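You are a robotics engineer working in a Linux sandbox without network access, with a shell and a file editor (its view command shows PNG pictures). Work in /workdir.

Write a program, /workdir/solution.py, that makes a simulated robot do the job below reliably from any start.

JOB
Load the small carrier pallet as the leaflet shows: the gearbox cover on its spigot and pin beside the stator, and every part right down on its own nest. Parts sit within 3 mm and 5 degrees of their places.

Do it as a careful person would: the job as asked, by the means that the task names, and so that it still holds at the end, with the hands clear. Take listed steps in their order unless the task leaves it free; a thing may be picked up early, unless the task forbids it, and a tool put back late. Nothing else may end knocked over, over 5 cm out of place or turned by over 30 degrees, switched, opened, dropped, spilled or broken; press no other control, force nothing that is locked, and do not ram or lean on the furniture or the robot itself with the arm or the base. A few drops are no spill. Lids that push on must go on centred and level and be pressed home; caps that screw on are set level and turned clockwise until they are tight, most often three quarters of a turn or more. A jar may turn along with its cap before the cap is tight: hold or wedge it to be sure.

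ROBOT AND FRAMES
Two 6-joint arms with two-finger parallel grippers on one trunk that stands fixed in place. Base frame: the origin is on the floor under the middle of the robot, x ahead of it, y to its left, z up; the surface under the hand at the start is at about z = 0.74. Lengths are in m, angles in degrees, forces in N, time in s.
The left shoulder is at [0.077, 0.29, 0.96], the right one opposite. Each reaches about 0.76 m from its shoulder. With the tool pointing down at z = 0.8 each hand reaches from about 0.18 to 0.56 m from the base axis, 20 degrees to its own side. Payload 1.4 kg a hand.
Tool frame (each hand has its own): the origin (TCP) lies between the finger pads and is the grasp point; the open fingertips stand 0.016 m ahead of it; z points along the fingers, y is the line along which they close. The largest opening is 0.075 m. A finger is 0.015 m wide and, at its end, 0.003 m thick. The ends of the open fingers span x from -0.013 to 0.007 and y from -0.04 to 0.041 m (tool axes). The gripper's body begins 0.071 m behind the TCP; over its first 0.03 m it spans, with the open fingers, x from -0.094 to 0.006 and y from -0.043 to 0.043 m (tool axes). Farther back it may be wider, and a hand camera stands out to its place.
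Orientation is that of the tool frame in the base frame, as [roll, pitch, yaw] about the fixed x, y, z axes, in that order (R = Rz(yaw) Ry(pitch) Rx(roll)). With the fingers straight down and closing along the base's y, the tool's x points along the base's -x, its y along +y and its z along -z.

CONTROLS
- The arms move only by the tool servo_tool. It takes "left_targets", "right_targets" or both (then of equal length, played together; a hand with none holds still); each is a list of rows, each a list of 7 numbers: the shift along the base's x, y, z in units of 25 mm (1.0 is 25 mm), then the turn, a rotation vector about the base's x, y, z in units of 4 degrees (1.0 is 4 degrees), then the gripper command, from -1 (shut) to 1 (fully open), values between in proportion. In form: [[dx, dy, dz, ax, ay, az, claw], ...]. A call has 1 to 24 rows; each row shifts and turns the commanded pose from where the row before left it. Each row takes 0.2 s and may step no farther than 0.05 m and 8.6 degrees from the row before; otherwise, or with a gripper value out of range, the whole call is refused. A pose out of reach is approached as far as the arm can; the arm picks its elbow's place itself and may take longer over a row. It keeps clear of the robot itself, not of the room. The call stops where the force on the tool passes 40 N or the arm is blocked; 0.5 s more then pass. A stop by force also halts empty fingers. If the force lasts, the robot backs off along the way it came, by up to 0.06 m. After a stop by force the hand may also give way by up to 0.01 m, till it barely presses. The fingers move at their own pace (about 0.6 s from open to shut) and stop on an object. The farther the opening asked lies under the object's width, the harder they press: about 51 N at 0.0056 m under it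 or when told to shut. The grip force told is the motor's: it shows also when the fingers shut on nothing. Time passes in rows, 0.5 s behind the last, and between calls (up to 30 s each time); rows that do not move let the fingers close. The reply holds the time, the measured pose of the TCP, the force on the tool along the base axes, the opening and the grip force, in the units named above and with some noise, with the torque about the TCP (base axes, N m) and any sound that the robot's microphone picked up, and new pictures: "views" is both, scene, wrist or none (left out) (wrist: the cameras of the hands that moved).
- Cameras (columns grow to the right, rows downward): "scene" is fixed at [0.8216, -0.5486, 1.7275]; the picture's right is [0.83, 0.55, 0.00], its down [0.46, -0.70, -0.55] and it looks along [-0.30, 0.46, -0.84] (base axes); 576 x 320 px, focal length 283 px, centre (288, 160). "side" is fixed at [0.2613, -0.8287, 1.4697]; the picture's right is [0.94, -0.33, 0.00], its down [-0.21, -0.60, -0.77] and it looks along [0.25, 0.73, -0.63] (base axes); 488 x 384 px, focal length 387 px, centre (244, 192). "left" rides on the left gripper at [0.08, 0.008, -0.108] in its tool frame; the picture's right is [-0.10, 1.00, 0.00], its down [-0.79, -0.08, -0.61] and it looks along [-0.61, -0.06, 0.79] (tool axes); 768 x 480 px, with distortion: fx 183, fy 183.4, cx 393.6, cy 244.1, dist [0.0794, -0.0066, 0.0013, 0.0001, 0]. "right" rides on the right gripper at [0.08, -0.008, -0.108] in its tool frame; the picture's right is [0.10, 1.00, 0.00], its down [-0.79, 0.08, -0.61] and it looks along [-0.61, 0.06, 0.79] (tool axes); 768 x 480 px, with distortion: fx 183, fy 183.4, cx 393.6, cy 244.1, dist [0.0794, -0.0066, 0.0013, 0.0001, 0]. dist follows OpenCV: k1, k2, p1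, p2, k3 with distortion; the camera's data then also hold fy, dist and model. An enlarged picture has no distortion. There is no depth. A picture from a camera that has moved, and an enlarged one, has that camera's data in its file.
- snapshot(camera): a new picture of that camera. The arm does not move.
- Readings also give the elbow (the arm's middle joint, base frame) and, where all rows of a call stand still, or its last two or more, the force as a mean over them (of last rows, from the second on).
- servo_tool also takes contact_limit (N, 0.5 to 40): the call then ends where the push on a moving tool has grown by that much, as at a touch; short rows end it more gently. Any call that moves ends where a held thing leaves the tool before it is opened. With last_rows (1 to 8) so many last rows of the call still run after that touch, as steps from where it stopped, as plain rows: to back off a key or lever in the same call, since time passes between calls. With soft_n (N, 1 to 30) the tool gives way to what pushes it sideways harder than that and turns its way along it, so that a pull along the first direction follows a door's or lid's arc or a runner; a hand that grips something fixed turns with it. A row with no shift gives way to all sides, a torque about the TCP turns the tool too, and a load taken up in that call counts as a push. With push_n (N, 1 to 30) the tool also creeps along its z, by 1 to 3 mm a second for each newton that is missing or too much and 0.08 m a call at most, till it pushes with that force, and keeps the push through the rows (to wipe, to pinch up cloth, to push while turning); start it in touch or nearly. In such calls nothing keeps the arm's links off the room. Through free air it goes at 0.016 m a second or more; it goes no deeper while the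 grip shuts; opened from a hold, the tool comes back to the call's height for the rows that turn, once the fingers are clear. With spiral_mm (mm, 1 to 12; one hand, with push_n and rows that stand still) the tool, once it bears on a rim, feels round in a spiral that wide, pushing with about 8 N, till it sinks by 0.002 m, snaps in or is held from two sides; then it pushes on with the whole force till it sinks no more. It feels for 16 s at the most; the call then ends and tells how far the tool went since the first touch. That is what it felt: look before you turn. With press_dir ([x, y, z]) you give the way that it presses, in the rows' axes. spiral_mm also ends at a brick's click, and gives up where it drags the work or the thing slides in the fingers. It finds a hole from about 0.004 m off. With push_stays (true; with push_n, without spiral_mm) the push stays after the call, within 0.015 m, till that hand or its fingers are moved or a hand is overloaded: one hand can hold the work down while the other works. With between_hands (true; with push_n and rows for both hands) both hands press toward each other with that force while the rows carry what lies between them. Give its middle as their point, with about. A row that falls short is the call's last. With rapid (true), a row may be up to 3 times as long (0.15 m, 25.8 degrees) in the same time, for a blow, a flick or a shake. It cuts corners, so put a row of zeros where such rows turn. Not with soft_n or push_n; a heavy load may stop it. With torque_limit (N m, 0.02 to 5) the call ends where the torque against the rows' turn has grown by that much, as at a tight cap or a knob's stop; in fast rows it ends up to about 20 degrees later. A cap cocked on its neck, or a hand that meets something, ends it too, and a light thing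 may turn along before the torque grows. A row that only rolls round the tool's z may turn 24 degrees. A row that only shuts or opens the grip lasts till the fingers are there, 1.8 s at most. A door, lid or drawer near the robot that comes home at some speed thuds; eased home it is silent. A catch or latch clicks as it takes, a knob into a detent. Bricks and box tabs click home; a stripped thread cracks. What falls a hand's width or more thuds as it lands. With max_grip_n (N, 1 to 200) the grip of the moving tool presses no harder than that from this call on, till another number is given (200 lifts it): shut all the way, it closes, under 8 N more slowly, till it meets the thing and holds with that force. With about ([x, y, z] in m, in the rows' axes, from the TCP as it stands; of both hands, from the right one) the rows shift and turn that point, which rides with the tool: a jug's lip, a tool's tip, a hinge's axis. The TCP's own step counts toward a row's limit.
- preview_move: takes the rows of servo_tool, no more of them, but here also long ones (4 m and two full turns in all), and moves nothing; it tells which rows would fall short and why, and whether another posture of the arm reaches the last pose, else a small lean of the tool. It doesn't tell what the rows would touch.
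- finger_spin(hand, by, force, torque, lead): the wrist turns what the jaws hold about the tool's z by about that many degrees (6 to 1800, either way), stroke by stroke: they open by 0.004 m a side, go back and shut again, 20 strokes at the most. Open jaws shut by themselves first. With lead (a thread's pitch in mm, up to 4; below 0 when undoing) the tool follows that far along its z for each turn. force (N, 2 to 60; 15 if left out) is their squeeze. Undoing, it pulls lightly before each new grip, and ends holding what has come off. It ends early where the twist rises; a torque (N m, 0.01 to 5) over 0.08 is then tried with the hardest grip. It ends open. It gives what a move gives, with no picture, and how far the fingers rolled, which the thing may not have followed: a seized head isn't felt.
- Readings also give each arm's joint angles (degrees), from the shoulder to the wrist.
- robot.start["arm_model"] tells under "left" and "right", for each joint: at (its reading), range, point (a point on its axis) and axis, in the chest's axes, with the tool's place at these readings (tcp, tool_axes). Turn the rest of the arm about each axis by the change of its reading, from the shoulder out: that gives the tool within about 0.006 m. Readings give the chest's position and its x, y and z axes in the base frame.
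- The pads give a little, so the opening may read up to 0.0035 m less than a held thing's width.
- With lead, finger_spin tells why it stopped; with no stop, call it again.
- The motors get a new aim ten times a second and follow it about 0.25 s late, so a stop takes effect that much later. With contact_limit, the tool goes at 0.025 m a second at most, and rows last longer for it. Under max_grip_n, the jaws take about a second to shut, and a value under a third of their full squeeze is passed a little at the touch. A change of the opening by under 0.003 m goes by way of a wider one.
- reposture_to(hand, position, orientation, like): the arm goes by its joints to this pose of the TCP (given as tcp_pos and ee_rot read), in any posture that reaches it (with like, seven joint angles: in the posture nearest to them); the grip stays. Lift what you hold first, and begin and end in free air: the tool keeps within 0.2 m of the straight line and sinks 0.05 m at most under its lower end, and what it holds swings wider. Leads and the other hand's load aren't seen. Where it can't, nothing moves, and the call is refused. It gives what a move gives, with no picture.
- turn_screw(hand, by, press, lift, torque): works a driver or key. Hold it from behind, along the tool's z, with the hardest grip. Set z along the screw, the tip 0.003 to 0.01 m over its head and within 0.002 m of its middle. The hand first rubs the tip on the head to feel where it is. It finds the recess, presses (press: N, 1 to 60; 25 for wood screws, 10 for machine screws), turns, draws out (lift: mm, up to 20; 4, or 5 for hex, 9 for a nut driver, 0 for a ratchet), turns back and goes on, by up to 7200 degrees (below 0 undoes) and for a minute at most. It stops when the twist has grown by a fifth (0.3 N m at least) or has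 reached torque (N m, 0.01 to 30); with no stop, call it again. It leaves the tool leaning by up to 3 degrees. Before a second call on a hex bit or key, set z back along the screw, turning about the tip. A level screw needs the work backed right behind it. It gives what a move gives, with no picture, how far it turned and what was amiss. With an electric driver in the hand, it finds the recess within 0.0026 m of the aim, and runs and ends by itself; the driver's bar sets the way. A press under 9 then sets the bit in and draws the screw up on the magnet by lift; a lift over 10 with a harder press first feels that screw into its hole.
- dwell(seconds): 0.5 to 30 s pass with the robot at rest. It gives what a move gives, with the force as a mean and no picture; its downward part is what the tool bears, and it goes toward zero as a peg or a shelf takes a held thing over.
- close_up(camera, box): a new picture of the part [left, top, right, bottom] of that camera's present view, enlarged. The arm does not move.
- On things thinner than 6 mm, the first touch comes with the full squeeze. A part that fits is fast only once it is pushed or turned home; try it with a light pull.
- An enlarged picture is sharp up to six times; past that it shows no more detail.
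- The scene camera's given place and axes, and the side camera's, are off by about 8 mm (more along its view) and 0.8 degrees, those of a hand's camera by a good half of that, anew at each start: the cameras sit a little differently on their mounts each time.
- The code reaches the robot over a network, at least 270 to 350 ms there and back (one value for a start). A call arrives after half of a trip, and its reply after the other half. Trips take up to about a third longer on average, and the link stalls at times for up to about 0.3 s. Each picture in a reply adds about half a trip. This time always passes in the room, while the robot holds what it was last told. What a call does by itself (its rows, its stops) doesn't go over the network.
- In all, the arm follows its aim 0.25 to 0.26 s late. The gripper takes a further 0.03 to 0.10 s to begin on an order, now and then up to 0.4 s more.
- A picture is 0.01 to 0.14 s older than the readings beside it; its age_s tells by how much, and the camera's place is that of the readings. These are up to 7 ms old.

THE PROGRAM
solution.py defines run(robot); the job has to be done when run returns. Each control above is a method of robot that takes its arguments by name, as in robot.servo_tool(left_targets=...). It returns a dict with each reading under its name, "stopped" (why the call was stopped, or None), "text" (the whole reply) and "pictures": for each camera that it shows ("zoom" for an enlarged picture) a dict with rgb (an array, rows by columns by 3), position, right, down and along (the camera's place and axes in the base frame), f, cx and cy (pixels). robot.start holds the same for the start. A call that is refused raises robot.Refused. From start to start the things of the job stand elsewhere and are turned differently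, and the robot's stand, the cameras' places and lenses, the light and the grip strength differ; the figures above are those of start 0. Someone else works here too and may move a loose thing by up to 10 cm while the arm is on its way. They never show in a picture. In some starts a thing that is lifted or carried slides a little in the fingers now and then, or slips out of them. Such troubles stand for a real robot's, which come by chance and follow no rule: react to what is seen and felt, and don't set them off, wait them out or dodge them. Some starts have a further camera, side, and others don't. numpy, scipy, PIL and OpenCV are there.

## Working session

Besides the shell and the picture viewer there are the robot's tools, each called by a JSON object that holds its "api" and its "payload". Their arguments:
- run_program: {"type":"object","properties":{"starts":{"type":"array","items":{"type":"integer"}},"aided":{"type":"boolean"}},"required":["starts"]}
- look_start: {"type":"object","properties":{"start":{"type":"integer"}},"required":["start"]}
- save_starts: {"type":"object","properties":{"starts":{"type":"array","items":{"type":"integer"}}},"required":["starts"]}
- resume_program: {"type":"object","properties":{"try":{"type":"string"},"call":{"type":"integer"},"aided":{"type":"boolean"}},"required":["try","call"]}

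Start 0 reads:
clock: 0.0
left_tcp_pos: [0.3093, 0.12, 1.0051]
left_ee_rot: [-178.5, 0.0, 179.1]
left_force: [-1.5, 0.1, -0.2]
left_moment: [-0.03, -0.01, -0.01]
left_width: 0.0749
left_grip_force: 0.1
left_joint angles: [31.0, 15.6, 0.0, 81.1, 82.5, 88.7, 30.1]
left_elbow: [0.138, 0.253, 1.214]
right_tcp_pos: [0.2715, -0.4461, 0.961]
right_ee_rot: [179.9, -0.8, 179.2]
right_force: [0.0, -0.2, -0.4]
right_moment: [-0.06, 0.01, -0.02]
right_width: 0.0749
right_grip_force: 0.0
right_joint angles: [-29.8, 5.7, 0.0, 103.1, 72.0, 90.3, -28.9]
right_elbow: [0.0998, -0.3231, 1.223]
chest position: [-0.0001, 0.0001, 0.9601]
chest axes: [[1.0, 0.0004, 0.0], [-0.0004, 1.0, 0.0], [0.0, 0.0, 1.0]]
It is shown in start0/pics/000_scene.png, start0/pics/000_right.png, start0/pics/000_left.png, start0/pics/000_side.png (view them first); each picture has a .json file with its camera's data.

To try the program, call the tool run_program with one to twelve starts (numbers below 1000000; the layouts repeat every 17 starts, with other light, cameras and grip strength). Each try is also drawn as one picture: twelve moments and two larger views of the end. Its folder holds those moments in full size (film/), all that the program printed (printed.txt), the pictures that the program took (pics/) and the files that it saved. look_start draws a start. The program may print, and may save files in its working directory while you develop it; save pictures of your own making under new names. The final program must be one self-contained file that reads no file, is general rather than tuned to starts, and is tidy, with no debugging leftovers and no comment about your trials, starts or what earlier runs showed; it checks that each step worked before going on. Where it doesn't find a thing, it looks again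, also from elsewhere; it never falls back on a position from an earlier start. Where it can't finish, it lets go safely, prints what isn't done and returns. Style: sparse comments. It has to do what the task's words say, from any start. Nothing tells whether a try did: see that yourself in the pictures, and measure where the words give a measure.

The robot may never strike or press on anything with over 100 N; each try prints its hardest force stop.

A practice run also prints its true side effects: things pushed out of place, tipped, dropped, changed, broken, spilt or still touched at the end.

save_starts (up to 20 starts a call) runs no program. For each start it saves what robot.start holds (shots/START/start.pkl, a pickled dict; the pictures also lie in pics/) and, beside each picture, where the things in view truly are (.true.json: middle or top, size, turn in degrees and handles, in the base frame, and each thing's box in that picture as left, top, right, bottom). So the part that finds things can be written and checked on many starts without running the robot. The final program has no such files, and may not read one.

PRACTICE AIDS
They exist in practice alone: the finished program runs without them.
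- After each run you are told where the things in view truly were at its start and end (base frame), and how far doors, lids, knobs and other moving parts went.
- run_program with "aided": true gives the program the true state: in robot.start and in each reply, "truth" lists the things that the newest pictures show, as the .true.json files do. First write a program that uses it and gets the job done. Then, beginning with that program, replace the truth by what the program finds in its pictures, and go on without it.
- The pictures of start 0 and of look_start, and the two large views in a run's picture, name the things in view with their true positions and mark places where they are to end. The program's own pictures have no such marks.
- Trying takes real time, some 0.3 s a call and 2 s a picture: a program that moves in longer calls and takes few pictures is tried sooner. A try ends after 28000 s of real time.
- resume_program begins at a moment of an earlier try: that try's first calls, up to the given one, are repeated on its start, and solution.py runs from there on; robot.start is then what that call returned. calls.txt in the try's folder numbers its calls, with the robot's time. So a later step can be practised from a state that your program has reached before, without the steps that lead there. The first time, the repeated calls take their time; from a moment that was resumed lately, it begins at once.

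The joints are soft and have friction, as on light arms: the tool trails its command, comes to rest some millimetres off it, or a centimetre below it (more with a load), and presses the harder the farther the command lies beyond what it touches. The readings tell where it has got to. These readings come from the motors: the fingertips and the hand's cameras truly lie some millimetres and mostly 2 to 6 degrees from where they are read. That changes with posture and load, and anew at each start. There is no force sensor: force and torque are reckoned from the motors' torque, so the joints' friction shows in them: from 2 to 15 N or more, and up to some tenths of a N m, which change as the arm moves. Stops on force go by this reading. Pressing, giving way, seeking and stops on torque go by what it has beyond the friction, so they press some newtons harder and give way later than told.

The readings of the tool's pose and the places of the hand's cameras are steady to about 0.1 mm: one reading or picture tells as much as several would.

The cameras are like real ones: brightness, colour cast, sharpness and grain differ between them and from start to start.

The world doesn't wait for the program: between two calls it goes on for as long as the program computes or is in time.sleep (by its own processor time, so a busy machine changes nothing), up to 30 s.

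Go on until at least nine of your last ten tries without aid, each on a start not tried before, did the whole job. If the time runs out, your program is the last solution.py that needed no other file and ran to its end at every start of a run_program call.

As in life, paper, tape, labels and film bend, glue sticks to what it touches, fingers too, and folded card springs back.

```bash
cd /workdir; ls -laR . | head -60; cat start0/pics/*.json; nproc; free -g
```

```text
.:
total 16
drwxr-xr-x  4 agent agent 4096 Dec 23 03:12 .
drwxr-xr-x 22 root  root  4096 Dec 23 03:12 ..
drwxr-xr-x  2 agent agent 4096 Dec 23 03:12 pics
drwxr-xr-x  3 agent agent 4096 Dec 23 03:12 start0

./pics:
total 8
drwxr-xr-x 2 agent agent 4096 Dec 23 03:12 .
drwxr-xr-x 4 agent agent 4096 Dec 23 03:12 ..

./start0:
total 12
drwxr-xr-x 3 agent agent 4096 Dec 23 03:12 .
drwxr-xr-x 4 agent agent 4096 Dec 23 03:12 ..
drwxr-xr-x 2 agent agent 4096 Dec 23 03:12 pics

./start0/pics:
total 1596
drwxr-xr-x 2 agent agent   4096 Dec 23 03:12 .
drwxr-xr-x 3 agent agent   4096 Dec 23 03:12 ..
-rw-r--r-- 1 agent agent    277 Jan  1  1970 000_left.json
-rw-r--r-- 1 agent agent 518105 Jan  1  1970 000_left.png
-rw-r--r-- 1 agent agent    276 Jan  1  1970 000_right.json
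-rw-r--r-- 1 agent agent 498060 Jan  1  1970 000_right.png
-rw-r--r-- 1 agent agent    198 Jan  1  1970 000_scene.json
-rw-r--r-- 1 agent agent 275347 Jan  1  1970 000_scene.png
-rw-r--r-- 1 agent agent    196 Jan  1  1970 000_side.json
-rw-r--r-- 1 agent agent 310753 Jan  1  1970 000_side.png
{"position": [0.2288, 0.1321, 1.1136], "right": [0.1151, 0.993, -0.0256], "down": [0.7862, -0.0753, 0.6134], "along": [0.6072, -0.0907, -0.7894], "f": 183.0, "cx": 393.6, "cy": 244.1, "fy": 183.4, "dist": [0.0794, -0.0066, 0.0013, 0.0001, 0], "model": "radial", "age_s": 0.099}{"position": [0.1929, -0.4528, 1.0691], "right": [-0.082, 0.9966, 0.0038], "down": [0.7969, 0.0633, 0.6009], "along": [0.5986, 0.0523, -0.7994], "f": 183.0, "cx": 393.6, "cy": 244.1, "fy": 183.4, "dist": [0.0794, -0.0066, 0.0013, 0.0001, 0], "model": "radial", "age_s": 0.108}{"position": [0.8216, -0.5486, 1.7275], "right": [0.8335, 0.5525, 0.0], "down": [0.4625, -0.6978, -0.5469], "along": [-0.3022, 0.4559, -0.8372], "f": 283.1, "cx": 288.0, "cy": 160.0, "age_s": 0.087}{"position": [0.2613, -0.8287, 1.4697], "right": [0.9445, -0.3284, 0.0], "down": [-0.208, -0.5981, -0.774], "along": [0.2542, 0.7311, -0.6332], "f": 387.4, "cx": 244.0, "cy": 192.0, "age_s": 0.11}2
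               total        used        free      shared  buff/cache   available
Mem:               3           0           3           0           0           3
Swap:              0           0           0
```

View /workdir/start0/pics/000_scene.png

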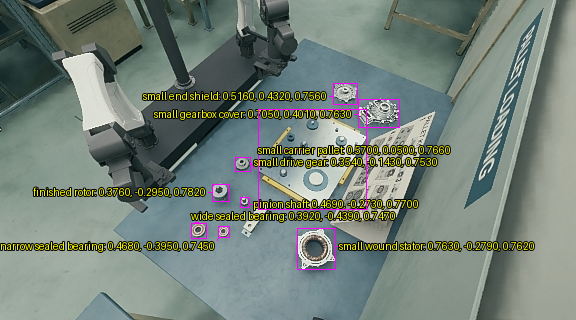

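View /workdir/start0/pics/000_right.png

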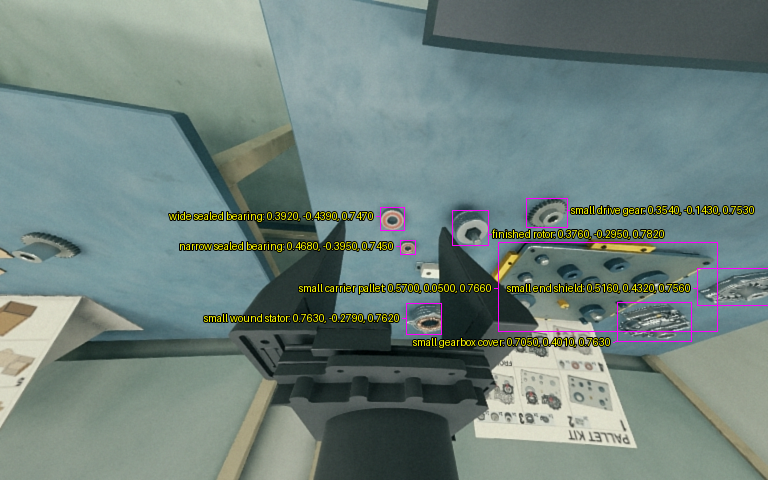

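View /workdir/start0/pics/000_left.png

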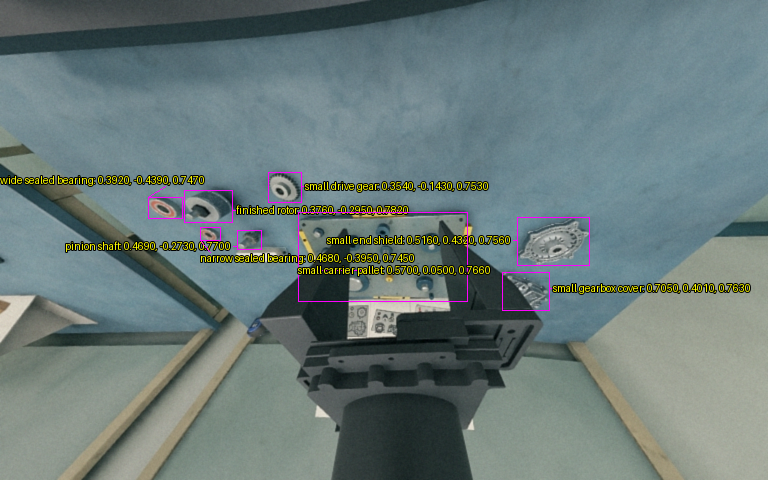

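View /workdir/start0/pics/000_side.png

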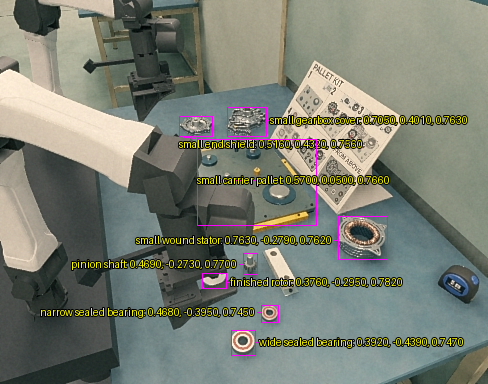

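{"api": "save_starts", "payload": {"starts": [0,1,2,3,4,5,6,7,8,9,10,11,12,13,14,15,16]}}

```text
shots/0: start.pkl, pics/000_scene.true.json, pics/000_right.true.json, pics/000_left.true.json, pics/000_side.true.json
shots/1: start.pkl, pics/000_scene.true.json, pics/000_right.true.json, pics/000_left.true.json, pics/000_side.true.json
shots/2: start.pkl, pics/000_scene.true.json, pics/000_right.true.json, pics/000_left.true.json, pics/000_side.true.json
shots/3: start.pkl, pics/000_scene.true.json, pics/000_right.true.json, pics/000_left.true.json, pics/000_side.true.json
shots/4: start.pkl, pics/000_scene.true.json, pics/000_right.true.json, pics/000_left.true.json, pics/000_side.true.json
shots/5: start.pkl, pics/000_scene.true.json, pics/000_right.true.json, pics/000_left.true.json, pics/000_side.true.json
shots/6: start.pkl, pics/000_scene.true.json, pics/000_right.true.json, pics/000_left.true.json, pics/000_side.true.json
shots/7: start.pkl, pics/000_scene.true.json, pics/000_right.true.json, pics/000_left.true.json, pics/000_side.true.json
shots/8: start.pkl, pics/000_scene.true.json, pics/000_right.true.json, pics/000_left.true.json, pics/000_side.true.json
shots/9: start.pkl, pics/000_scene.true.json, pics/000_right.true.json, pics/000_left.true.json, pics/000_side.true.json
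shots/10: start.pkl, pics/000_scene.true.json, pics/000_right.true.json, pics/000_left.true.json, pics/000_side.true.json
shots/11: start.pkl, pics/000_scene.true.json, pics/000_right.true.json, pics/000_left.true.json, pics/000_side.true.json
shots/12: start.pkl, pics/000_scene.true.json, pics/000_right.true.json, pics/000_left.true.json, pics/000_side.true.json
shots/13: start.pkl, pics/000_scene.true.json, pics/000_right.true.json, pics/000_left.true.json, pics/000_side.true.json
shots/14: start.pkl, pics/000_scene.true.json, pics/000_right.true.json, pics/000_left.true.json, pics/000_side.true.json
shots/15: start.pkl, pics/000_scene.true.json, pics/000_right.true.json, pics/000_left.true.json, pics/000_side.true.json
shots/16: start.pkl, pics/000_scene.true.json, pics/000_right.true.json, pics/000_left.true.json, pics/000_side.true.json
```

```bash
cd /workdir; cat > solution.py <<'E'
import pickle
def run(robot):
    print(robot.start.keys())
    print(robot.start['text'])
    print(robot.start['arm_model'])
    print(robot.start.get('truth'))
    for cam,box in [('side',[270,55,400,215]),('side',[295,60,375,140]),('side',[320,90,400,170]),('side',[270,110,350,190]),('side',[300,130,380,210]),('scene',[255,105,370,215]),('scene',[355,105,440,235]),('scene',[325,75,405,135]),('scene',[180,150,275,245]),('scene',[285,220,345,275]),('side',[170,95,280,150]),('side',[325,205,400,270])]:
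        r=robot.close_up(camera=cam,box=box)
        print(r['text'], {k:v for k,v in r['pictures']['zoom'].items() if k!='rgb'}, r['pictures']['zoom']['rgb'].shape)
E
```

```text
(no output)
```

{"api": "run_program", "payload": {"starts": [0], "aided": true}}

```text
start 0: the program ran to its end; ended at 7 s after 12 calls; force stops 0; side effects: none; picture: runs/002_start0/film.png
truly, at the start (base frame, m): small gearbox cover middle [0.705, 0.401, 0.763], turned -121.0 degrees; small wound stator middle [0.763, -0.279, 0.762], turned -50.0 degrees; small end shield middle [0.516, 0.432, 0.756], turned 89.0 degrees; small drive gear middle [0.354, -0.143, 0.753], turned 139.0 degrees; pinion shaft middle [0.469, -0.273, 0.77], turned -132.0 degrees; finished rotor middle [0.376, -0.295, 0.782], turned 0.0 degrees; wide sealed bearing middle [0.392, -0.439, 0.747], turned -6.0 degrees; narrow sealed bearing middle [0.468, -0.395, 0.745], turned -79.0 degrees; small carrier pallet middle [0.57, 0.05, 0.766], turned -90.0 degrees
truly, at the end (base frame, m): small gearbox cover middle [0.705, 0.401, 0.763], turned -121.0 degrees; small wound stator middle [0.763, -0.279, 0.762], turned -50.0 degrees; small end shield middle [0.516, 0.432, 0.756], turned 89.0 degrees; small drive gear middle [0.354, -0.143, 0.753], turned 139.0 degrees; pinion shaft middle [0.469, -0.273, 0.77], turned -132.0 degrees; finished rotor middle [0.376, -0.295, 0.782], turned 0.0 degrees; wide sealed bearing middle [0.392, -0.439, 0.747], turned -6.0 degrees; narrow sealed bearing middle [0.468, -0.395, 0.745], turned -79.0 degrees; small carrier pallet middle [0.57, 0.05, 0.766], turned -90.0 degrees
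0.5981, -0.774 ]), 'along': array([ 0.2542,  0.7311, -0.6332]), 'f': 1859.4, 'cx': -72.8, 'cy': 393.6, 'age_s': 0.089} (384, 488, 3)
4.80 times; it has an f, cx and cy of its own {'position': array([ 0.2613, -0.8287,  1.4697]), 'right': array([ 0.9445, -0.3284,  0.    ]), 'down': array([-0.208 , -0.5981, -0.774 ]), 'along': array([ 0.2542,  0.7311, -0.6332]), 'f': 1859.4, 'cx': -216.8, 'cy': 297.6, 'age_s': 0.111} (384, 488, 3)
2.91 times; it has an f, cx and cy of its own {'position': array([ 0.8216, -0.5486,  1.7275]), 'right': array([0.8335, 0.5525, 0.    ]), 'down': array([ 0.4625, -0.6978, -0.5469]), 'along': array([-0.3022,  0.4559, -0.8372]), 'f': 823.6, 'cx': 216.7, 'cy': 160.0, 'age_s': 0.107} (320, 576, 3)
2.46 times; it has an f, cx and cy of its own {'position': array([ 0.8216, -0.5486,  1.7275]), 'right': array([0.8335, 0.5525, 0.    ]), 'down': array([ 0.4625, -0.6978, -0.5469]), 'along': array([-0.3022,  0.4559, -0.8372]), 'f': 696.9, 'cx': 18.5, 'cy': 135.4, 'age_s': 0.106} (320, 576, 3)
5.33 times; it has an f, cx and cy of its own {'position': array([ 0.8216, -0.5486,  1.7275]), 'right': array([0.8335, 0.5525, 0.    ]), 'down': array([ 0.4625, -0.6978, -0.5469]), 'along': array([-0.3022,  0.4559, -0.8372]), 'f': 1509.9, 'cx': -122.7, 'cy': 453.3, 'age_s': 0.102} (320, 576, 3)
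3.37 times; it has an f, cx and cy of its own {'position': array([ 0.8216, -0.5486,  1.7275]), 'right': array([0.8335, 0.5525, 0.    ]), 'down': array([ 0.4625, -0.6978, -0.5469]), 'along': array([-0.3022,  0.4559, -0.8372]), 'f': 953.6, 'cx': 491.8, 'cy': 33.7, 'age_s': 0.111} (320, 576, 3)
5.82 times; it has an f, cx and cy of its own {'position': array([ 0.8216, -0.5486,  1.7275]), 'right': array([0.8335, 0.5525, 0.    ]), 'down': array([ 0.4625, -0.6978, -0.5469]), 'along': array([-0.3022,  0.4559, -0.8372]), 'f': 1647.2, 'cx': 130.9, 'cy': -349.1, 'age_s': 0.09} (320, 576, 3)
4.44 times; it has an f, cx and cy of its own {'position': array([ 0.2613, -0.8287,  1.4697]), 'right': array([ 0.9445, -0.3284,  0.    ]), 'down': array([-0.208 , -0.5981, -0.774 ]), 'along': array([ 0.2542,  0.7311, -0.6332]), 'f': 1718.5, 'cx': 328.3, 'cy': 500.3, 'age_s': 0.083} (384, 488, 3)
5.91 times; it has an f, cx and cy of its own {'position': array([ 0.2613, -0.8287,  1.4697]), 'right': array([ 0.9445, -0.3284,  0.    ]), 'down': array([-0.208 , -0.5981, -0.774 ]), 'along': array([ 0.2542,  0.7311, -0.6332]), 'f': 2288.5, 'cx': -456.1, 'cy': -76.8, 'age_s': 0.092} (384, 488, 3)
```

```bash
cd /workdir; ls -R runs | head -60; head -c 7000 runs/002_start0/printed.txt; echo; cat shots/0/pics/000_scene.true.json
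```

```text
runs:
002_start0

runs/002_start0:
calls.txt
film
film.png
pics
printed.txt
solution.py

runs/002_start0/film:
00_0s.png
01_0s.png
02_0s.png
03_5s.png
04_5s.png
05_5s.png
06_5s.png
07_5s.png
08_5s.png
09_7s.png
10_7s.png
11_7s.png

runs/002_start0/pics:
000_left.json
000_left.png
000_right.json
000_right.png
000_scene.json
000_scene.png
000_side.json
000_side.png
001_zoom.json
001_zoom.png
002_zoom.json
002_zoom.png
003_zoom.json
003_zoom.png
004_zoom.json
004_zoom.png
005_zoom.json
005_zoom.png
006_zoom.json
006_zoom.png
007_zoom.json
007_zoom.png
008_zoom.json
008_zoom.png
009_zoom.json
009_zoom.png
010_zoom.json
010_zoom.png
012_zoom.json
012_zoom.png
013_zoom.json
013_zoom.png
dict_keys(['stopped', 'text', 'clock', 'left_tcp_pos', 'left_ee_rot', 'left_force', 'left_moment', 'left_width', 'left_grip_force', 'left_joint angles', 'left_elbow', 'right_tcp_pos', 'right_ee_rot', 'right_force', 'right_moment', 'right_width', 'right_grip_force', 'right_joint angles', 'right_elbow', 'chest position', 'chest axes', 'truth', 'pictures', 'arm_model'])
clock: 0.0
left_tcp_pos: [0.3093, 0.12, 1.0051]
left_ee_rot: [-178.5, 0.0, 179.1]
left_force: [-1.5, 0.1, -0.2]
left_moment: [-0.03, -0.01, -0.01]
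left_width: 0.0749
left_grip_force: 0.1
left_joint angles: [31.0, 15.6, 0.0, 81.1, 82.5, 88.7, 30.1]
left_elbow: [0.138, 0.253, 1.214]
right_tcp_pos: [0.2715, -0.4461, 0.961]
right_ee_rot: [179.9, -0.8, 179.2]
right_force: [0.0, -0.2, -0.4]
right_moment: [-0.06, 0.01, -0.02]
right_width: 0.0749
right_grip_force: 0.0
right_joint angles: [-29.8, 5.7, 0.0, 103.1, 72.0, 90.3, -28.9]
right_elbow: [0.0998, -0.3231, 1.223]
chest position: [-0.0001, 0.0001, 0.9601]
chest axes: [[1.0, 0.0004, 0.0], [-0.0004, 1.0, 0.0], [0.0, 0.0, 1.0]]
{'left': {'at': [31.05, 15.61, 0.0, 81.07, 82.54, 88.74, 30.1], 'range': [[-148.0, 173.0], [-88.0, 118.0], [0.0, 0.0], [2.0, 175.0], [-88.0, 88.0], [2.0, 178.0], [-118.0, 118.0]], 'point': [[0.06, 0.3, -0.0409], [0.0771, 0.2897, 0.0], [0.0771, 0.2897, 0.0], [0.138, 0.253, 0.2543], [0.3524, 0.1239, 0.2854], [0.3871, 0.1031, 0.2119], [0.3533, 0.1225, 0.1761]], 'axis': [[0.0, 0.0, -1.0], [0.5158, 0.8567, 0.0], [0.0, 0.0, 0.0], [0.5158, 0.8567, 0.0], [0.5158, 0.8567, 0.0], [0.8567, -0.5157, 0.0136], [-0.0003, 0.0259, 0.9997]], 'slides': [False, False, False, False, False, False, False], 'tcp': [0.3094, 0.1199, 0.0451], 'tool_axes': [[-0.9999, 0.0166, -0.0007], [0.0167, 0.9995, -0.0259], [0.0003, -0.0259, -0.9997]]}, 'right': {'at': [-29.77, 5.7, 0.0, 103.07, 71.96, 90.25, -28.94], 'range': [[-148.0, 173.0], [-88.0, 118.0], [0.0, 0.0], [2.0, 175.0], [-88.0, 88.0], [2.0, 178.0], [-118.0, 118.0]], 'point': [[0.06, -0.3, -0.0409], [0.0774, -0.3099, 0.0], [0.0774, -0.3099, 0.0], [0.1001, -0.3229, 0.2627], [0.3182, -0.4477, 0.2407], [0.3517, -0.4668, 0.1662], [0.317, -0.4471, 0.1314]], 'axis': [[0.0, 0.0, 1.0], [0.4964, 0.8681, 0.0], [0.0, 0.0, 0.0], [0.4964, 0.8681, 0.0], [0.4964, 0.8681, 0.0], [-0.868, 0.4964, 0.0126], [-0.0131, 0.0025, -0.9999]], 'slides':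 [False, False, False, False, False, False, False], 'tcp': [0.2712, -0.4462, 0.001], 'tool_axes': [[-0.9998, 0.0144, 0.0132], [0.0144, 0.9999, 0.0023], [-0.0131, 0.0025, -0.9999]]}}
[{'name': 'small gearbox cover', 'centre': [0.705, 0.401, 0.763], 'size': [0.187, 0.138, 0.045], 'yaw': -121.0, 'tilt': 0, 'foot_top_z': [0.74, 0.785]}, {'name': 'small wound stator', 'centre': [0.763, -0.279, 0.762], 'size': [0.124, 0.111, 0.044], 'yaw': -50.0, 'tilt': 0, 'foot_top_z': [0.74, 0.783]}, {'name': 'small end shield', 'centre': [0.516, 0.432, 0.756], 'size': [0.105, 0.118, 0.032], 'yaw': 89.0, 'tilt': 0, 'foot_top_z': [0.74, 0.772]}, {'name': 'small drive gear', 'centre': [0.354, -0.143, 0.753], 'size': [0.059, 0.059, 0.026], 'yaw': 139.0, 'tilt': 0, 'foot_top_z': [0.74, 0.766]}, {'name': 'pinion shaft', 'centre': [0.469, -0.273, 0.77], 'size': [0.031, 0.031, 0.06], 'yaw': -132.0, 'tilt': 0, 'foot_top_z': [0.74, 0.8]}, {'name': 'finished rotor', 'centre': [0.376, -0.295, 0.782], 'size': [0.054, 0.054, 0.084], 'yaw': 0.0, 'tilt': 0, 'foot_top_z': [0.74, 0.824]}, {'name': 'wide sealed bearing', 'centre': [0.392, -0.439, 0.747], 'size': [0.047, 0.047, 0.014], 'yaw': -6.0, 'tilt': 0, 'foot_top_z': [0.74, 0.754]}, {'name': 'narrow sealed bearing', 'centre': [0.468, -0.395, 0.745], 'size': [0.035, 0.035, 0.011], 'yaw': -79.0, 'tilt': 0, 'foot_top_z': [0.74, 0.751]}, {'name': 'small carrier pallet', 'centre': [0.57, 0.05, 0.766], 'size': [0.38, 0.29, 0.053], 'yaw': -90.0, 'tilt': 0, 'foot_top_z': [0.74, 0.793]}]
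2.40 times; it has an f, cx and cy of its own {'position': array([ 0.2613, -0.8287,  1.4697]), 'right': array([ 0.9445, -0.3284,  0.    ]), 'down': array([-0.208 , -0.5981, -0.774 ]), 'along': array([ 0.2542,  0.7311, -0.6332]), 'f': 929.7, 'cx': 25.6, 'cy': 328.8, 'age_s': 0.095} (384, 488, 3)
4.80 times; it has an f, cx and cy of its own {'position': array([ 0.2613, -0.8287,  1.4697]), 'right': array([ 0.9445, -0.3284,  0.    ]), 'down': array([-0.208 , -0.5981, -0.774 ]), 'along': array([ 0.2542,  0.7311, -0.6332]), 'f': 1859.4, 'cx': -192.8, 'cy': 633.6, 'age_s': 0.107} (384, 488, 3)
4.80 times; it has an f, cx and cy of its own {'position': array([ 0.2613, -0.8287,  1.4697]), 'right': array([ 0.9445, -0.3284,  0.    ]), 'down': array([-0.208 , -0.5981, -0.774 ]), 'along': array([ 0.2542,  0.7311, -0.6332]), 'f': 1859.4, 'cx': -312.8, 'cy': 489.6, 'age_s': 0.093} (384, 488, 3)
4.80 times; it has an f, cx and cy of its own {'position': array([ 0.2613, -0.8287,  1.4697]), 'right': array([ 0.9445, -0.3284,  0.    ]), 'down': array([-0.208 , -0.5981, -0.774 ]), 'along': array([ 0.2542,  0.7311, -0.6332]), 'f': 1859.4, 'cx': -72.8, 'cy': 393.6, 'age_s': 0.089} (384, 488, 3)
4.80 times; it has an f, cx and cy of its own {'position': array([ 0.2613, -0.8287,  1.4697]), 'right': array([ 0.9445, -0.3284,  0.    ]), 'down': array([-0.208 , -0.5981, -0.774 ]), 'along': array([ 0.2542,  0.7311, -0.6332]), 'f': 1859.4, 'cx': -216.8, 'cy': 297.6, 'age_s': 0.111} (384, 488, 3)
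2.91 times; it has an f, cx and cy of its own {'position': array([ 0.8216, -0.5486,  1.7275]), 'right': array([0.8335, 0.5525, 0.    ]), 'down': array([ 0.4625, -0.6978, -0.5469]), 'along': array([-0.3022,  0.4559, -0.8372]), 'f': 823.6, 'cx': 216.7, 'cy': 160.0, 'age_s': 0.107} (320, 576, 3)
2.46 times; it has an f, cx and cy of its own {'position': array([ 0.8216, -0.5486,  1.7275]), 'right': array([0.8335, 0.5525, 0.    ]), 'down': array([ 0.4625, -0.6978, -0.5469]), 'along': array([-0.3022,  0.4559, -0.8372]), 'f': 696.9, 'cx': 18.5, 'cy': 135.4, 'age_s': 0.106} (320, 576, 3)
5.33 times; it has an f, cx and cy of its own {'position': array([ 0.8216, -0.5486,  1.7275]), 'right': array([0.8335, 0.5525, 0.    ]), 'down': array([ 0.4625, -0.6978, -0.5469]), 'along': array([-0.3022,  0.4559, -0.8372]), 'f': 1509.9, 'cx': -122.7, 'cy': 453.3, 'age_s': 0.102} (320, 576, 3)
3.37 times; it has an f, cx and cy of its own {'position': array([ 0.8216, -0.5486,  1.7275]), 'right': array([0.8335, 0.5525, 0.    ]), 'down': array([ 0.4625, -0.6978, -0.5469]), 'along': array([-0.3022,  0.4559, -0.8372]), 'f': 953.6, 'cx': 491.8, 'cy': 33.7, 'age_s': 0.111} (320, 576, 3)
5.82 times; it has an f, cx and cy of its own {'position': array([ 0.8216, -0.5486,  1.7275]), 'right': array([0.8335, 0.5525, 0.    ]), 'down': array([ 0.4625, -0.6978, -0.5469]), 'along': array([-0.3022,  0.4559, -0.8372]), 'f': 1647.2, 'cx': 130.9, 'cy': -349.1, 'age_s': 0.09} (320, 576, 3)
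4.44 times; it has an f, cx and cy of its own {'position': array([ 0.2613, -0.8287,  1.4697]), 'right': array([ 0.9445, -0.3284,  0.    ]), 'down': array([-0.208 , -0.5981, -0.774 ]), 'along': arra
{"time_s": 0.0, "things": [{"name": "small gearbox cover", "centre": [0.705, 0.401, 0.763], "size": [0.187, 0.138, 0.045], "yaw": -121.0, "tilt": 0, "foot_top_z": [0.74, 0.785], "box": [358, 99, 399, 127]}, {"name": "small wound stator", "centre": [0.763, -0.279, 0.762], "size": [0.124, 0.111, 0.044], "yaw": -50.0, "tilt": 0, "foot_top_z": [0.74, 0.783], "box": [297, 228, 335, 269]}, {"name": "small end shield", "centre": [0.516, 0.432, 0.756], "size": [0.105, 0.118, 0.032], "yaw": 89.0, "tilt": 0, "foot_top_z": [0.74, 0.772], "box": [333, 83, 357, 104]}, {"name": "small drive gear", "centre": [0.354, -0.143, 0.753], "size": [0.059, 0.059, 0.026], "yaw": 139.0, "tilt": 0, "foot_top_z": [0.74, 0.766], "box": [235, 157, 250, 171]}, {"name": "pinion shaft", "centre": [0.469, -0.273, 0.77], "size": [0.031, 0.031, 0.06], "yaw": -132.0, "tilt": 0, "foot_top_z": [0.74, 0.8], "box": [240, 197, 249, 207]}, {"name": "finished rotor", "centre": [0.376, -0.295, 0.782], "size": [0.054, 0.054, 0.084], "yaw": 0.0, "tilt": 0, "foot_top_z": [0.74, 0.824], "box": [212, 184, 229, 201]}, {"name": "wide sealed bearing", "centre": [0.392, -0.439, 0.747], "size": [0.047, 0.047, 0.014], "yaw": -6.0, "tilt": 0, "foot_top_z": [0.74, 0.754], "box": [191, 223, 206, 238]}, {"name": "narrow sealed bearing", "centre": [0.468, -0.395, 0.745], "size": [0.035, 0.035, 0.011], "yaw": -79.0, "tilt": 0, "foot_top_z": [0.74, 0.751], "box": [218, 226, 229, 237]}, {"name": "small carrier pallet", "centre": [0.57, 0.05, 0.766], "size": [0.38, 0.29, 0.053], "yaw": -90.0, "tilt": 0, "foot_top_z": [0.74, 0.793], "box": [258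, 109, 366, 209]}]}
```

```bash
cd /workdir; mkdir -p t; cat > t/mont.py <<'E'
import sys, cv2, numpy as np
def mont(files, out, cols=2, scale=1.0):
    ims=[cv2.imread(f) if isinstance(f,str) else f for f in files]
    ims=[cv2.resize(i,None,fx=scale,fy=scale,interpolation=cv2.INTER_CUBIC if scale>1 else cv2.INTER_AREA) for i in ims]
    h=max(i.shape[0] for i in ims); w=max(i.shape[1] for i in ims)
    rows=(len(ims)+cols-1)//cols
    M=np.zeros((rows*h,cols*w,3),np.uint8)
    for k,i in enumerate(ims):
        M[k//cols*h:k//cols*h+i.shape[0],k%cols*w:k%cols*w+i.shape[1]]=i
    cv2.imwrite(out,M)
if __name__=='__main__':
    mont(sys.argv[4:],sys.argv[1],int(sys.argv[2]),float(sys.argv[3]))
E
cd runs/002_start0/pics; python3 /workdir/t/mont.py /workdir/t/a.png 2 1.7 00[2-5]_zoom.png;  python3 /workdir/t/mont.py /workdir/t/b.png 2 1.5 00[6-9]_zoom.png 01*_zoom.png 001_zoom.png
```

```text
(no output)
```

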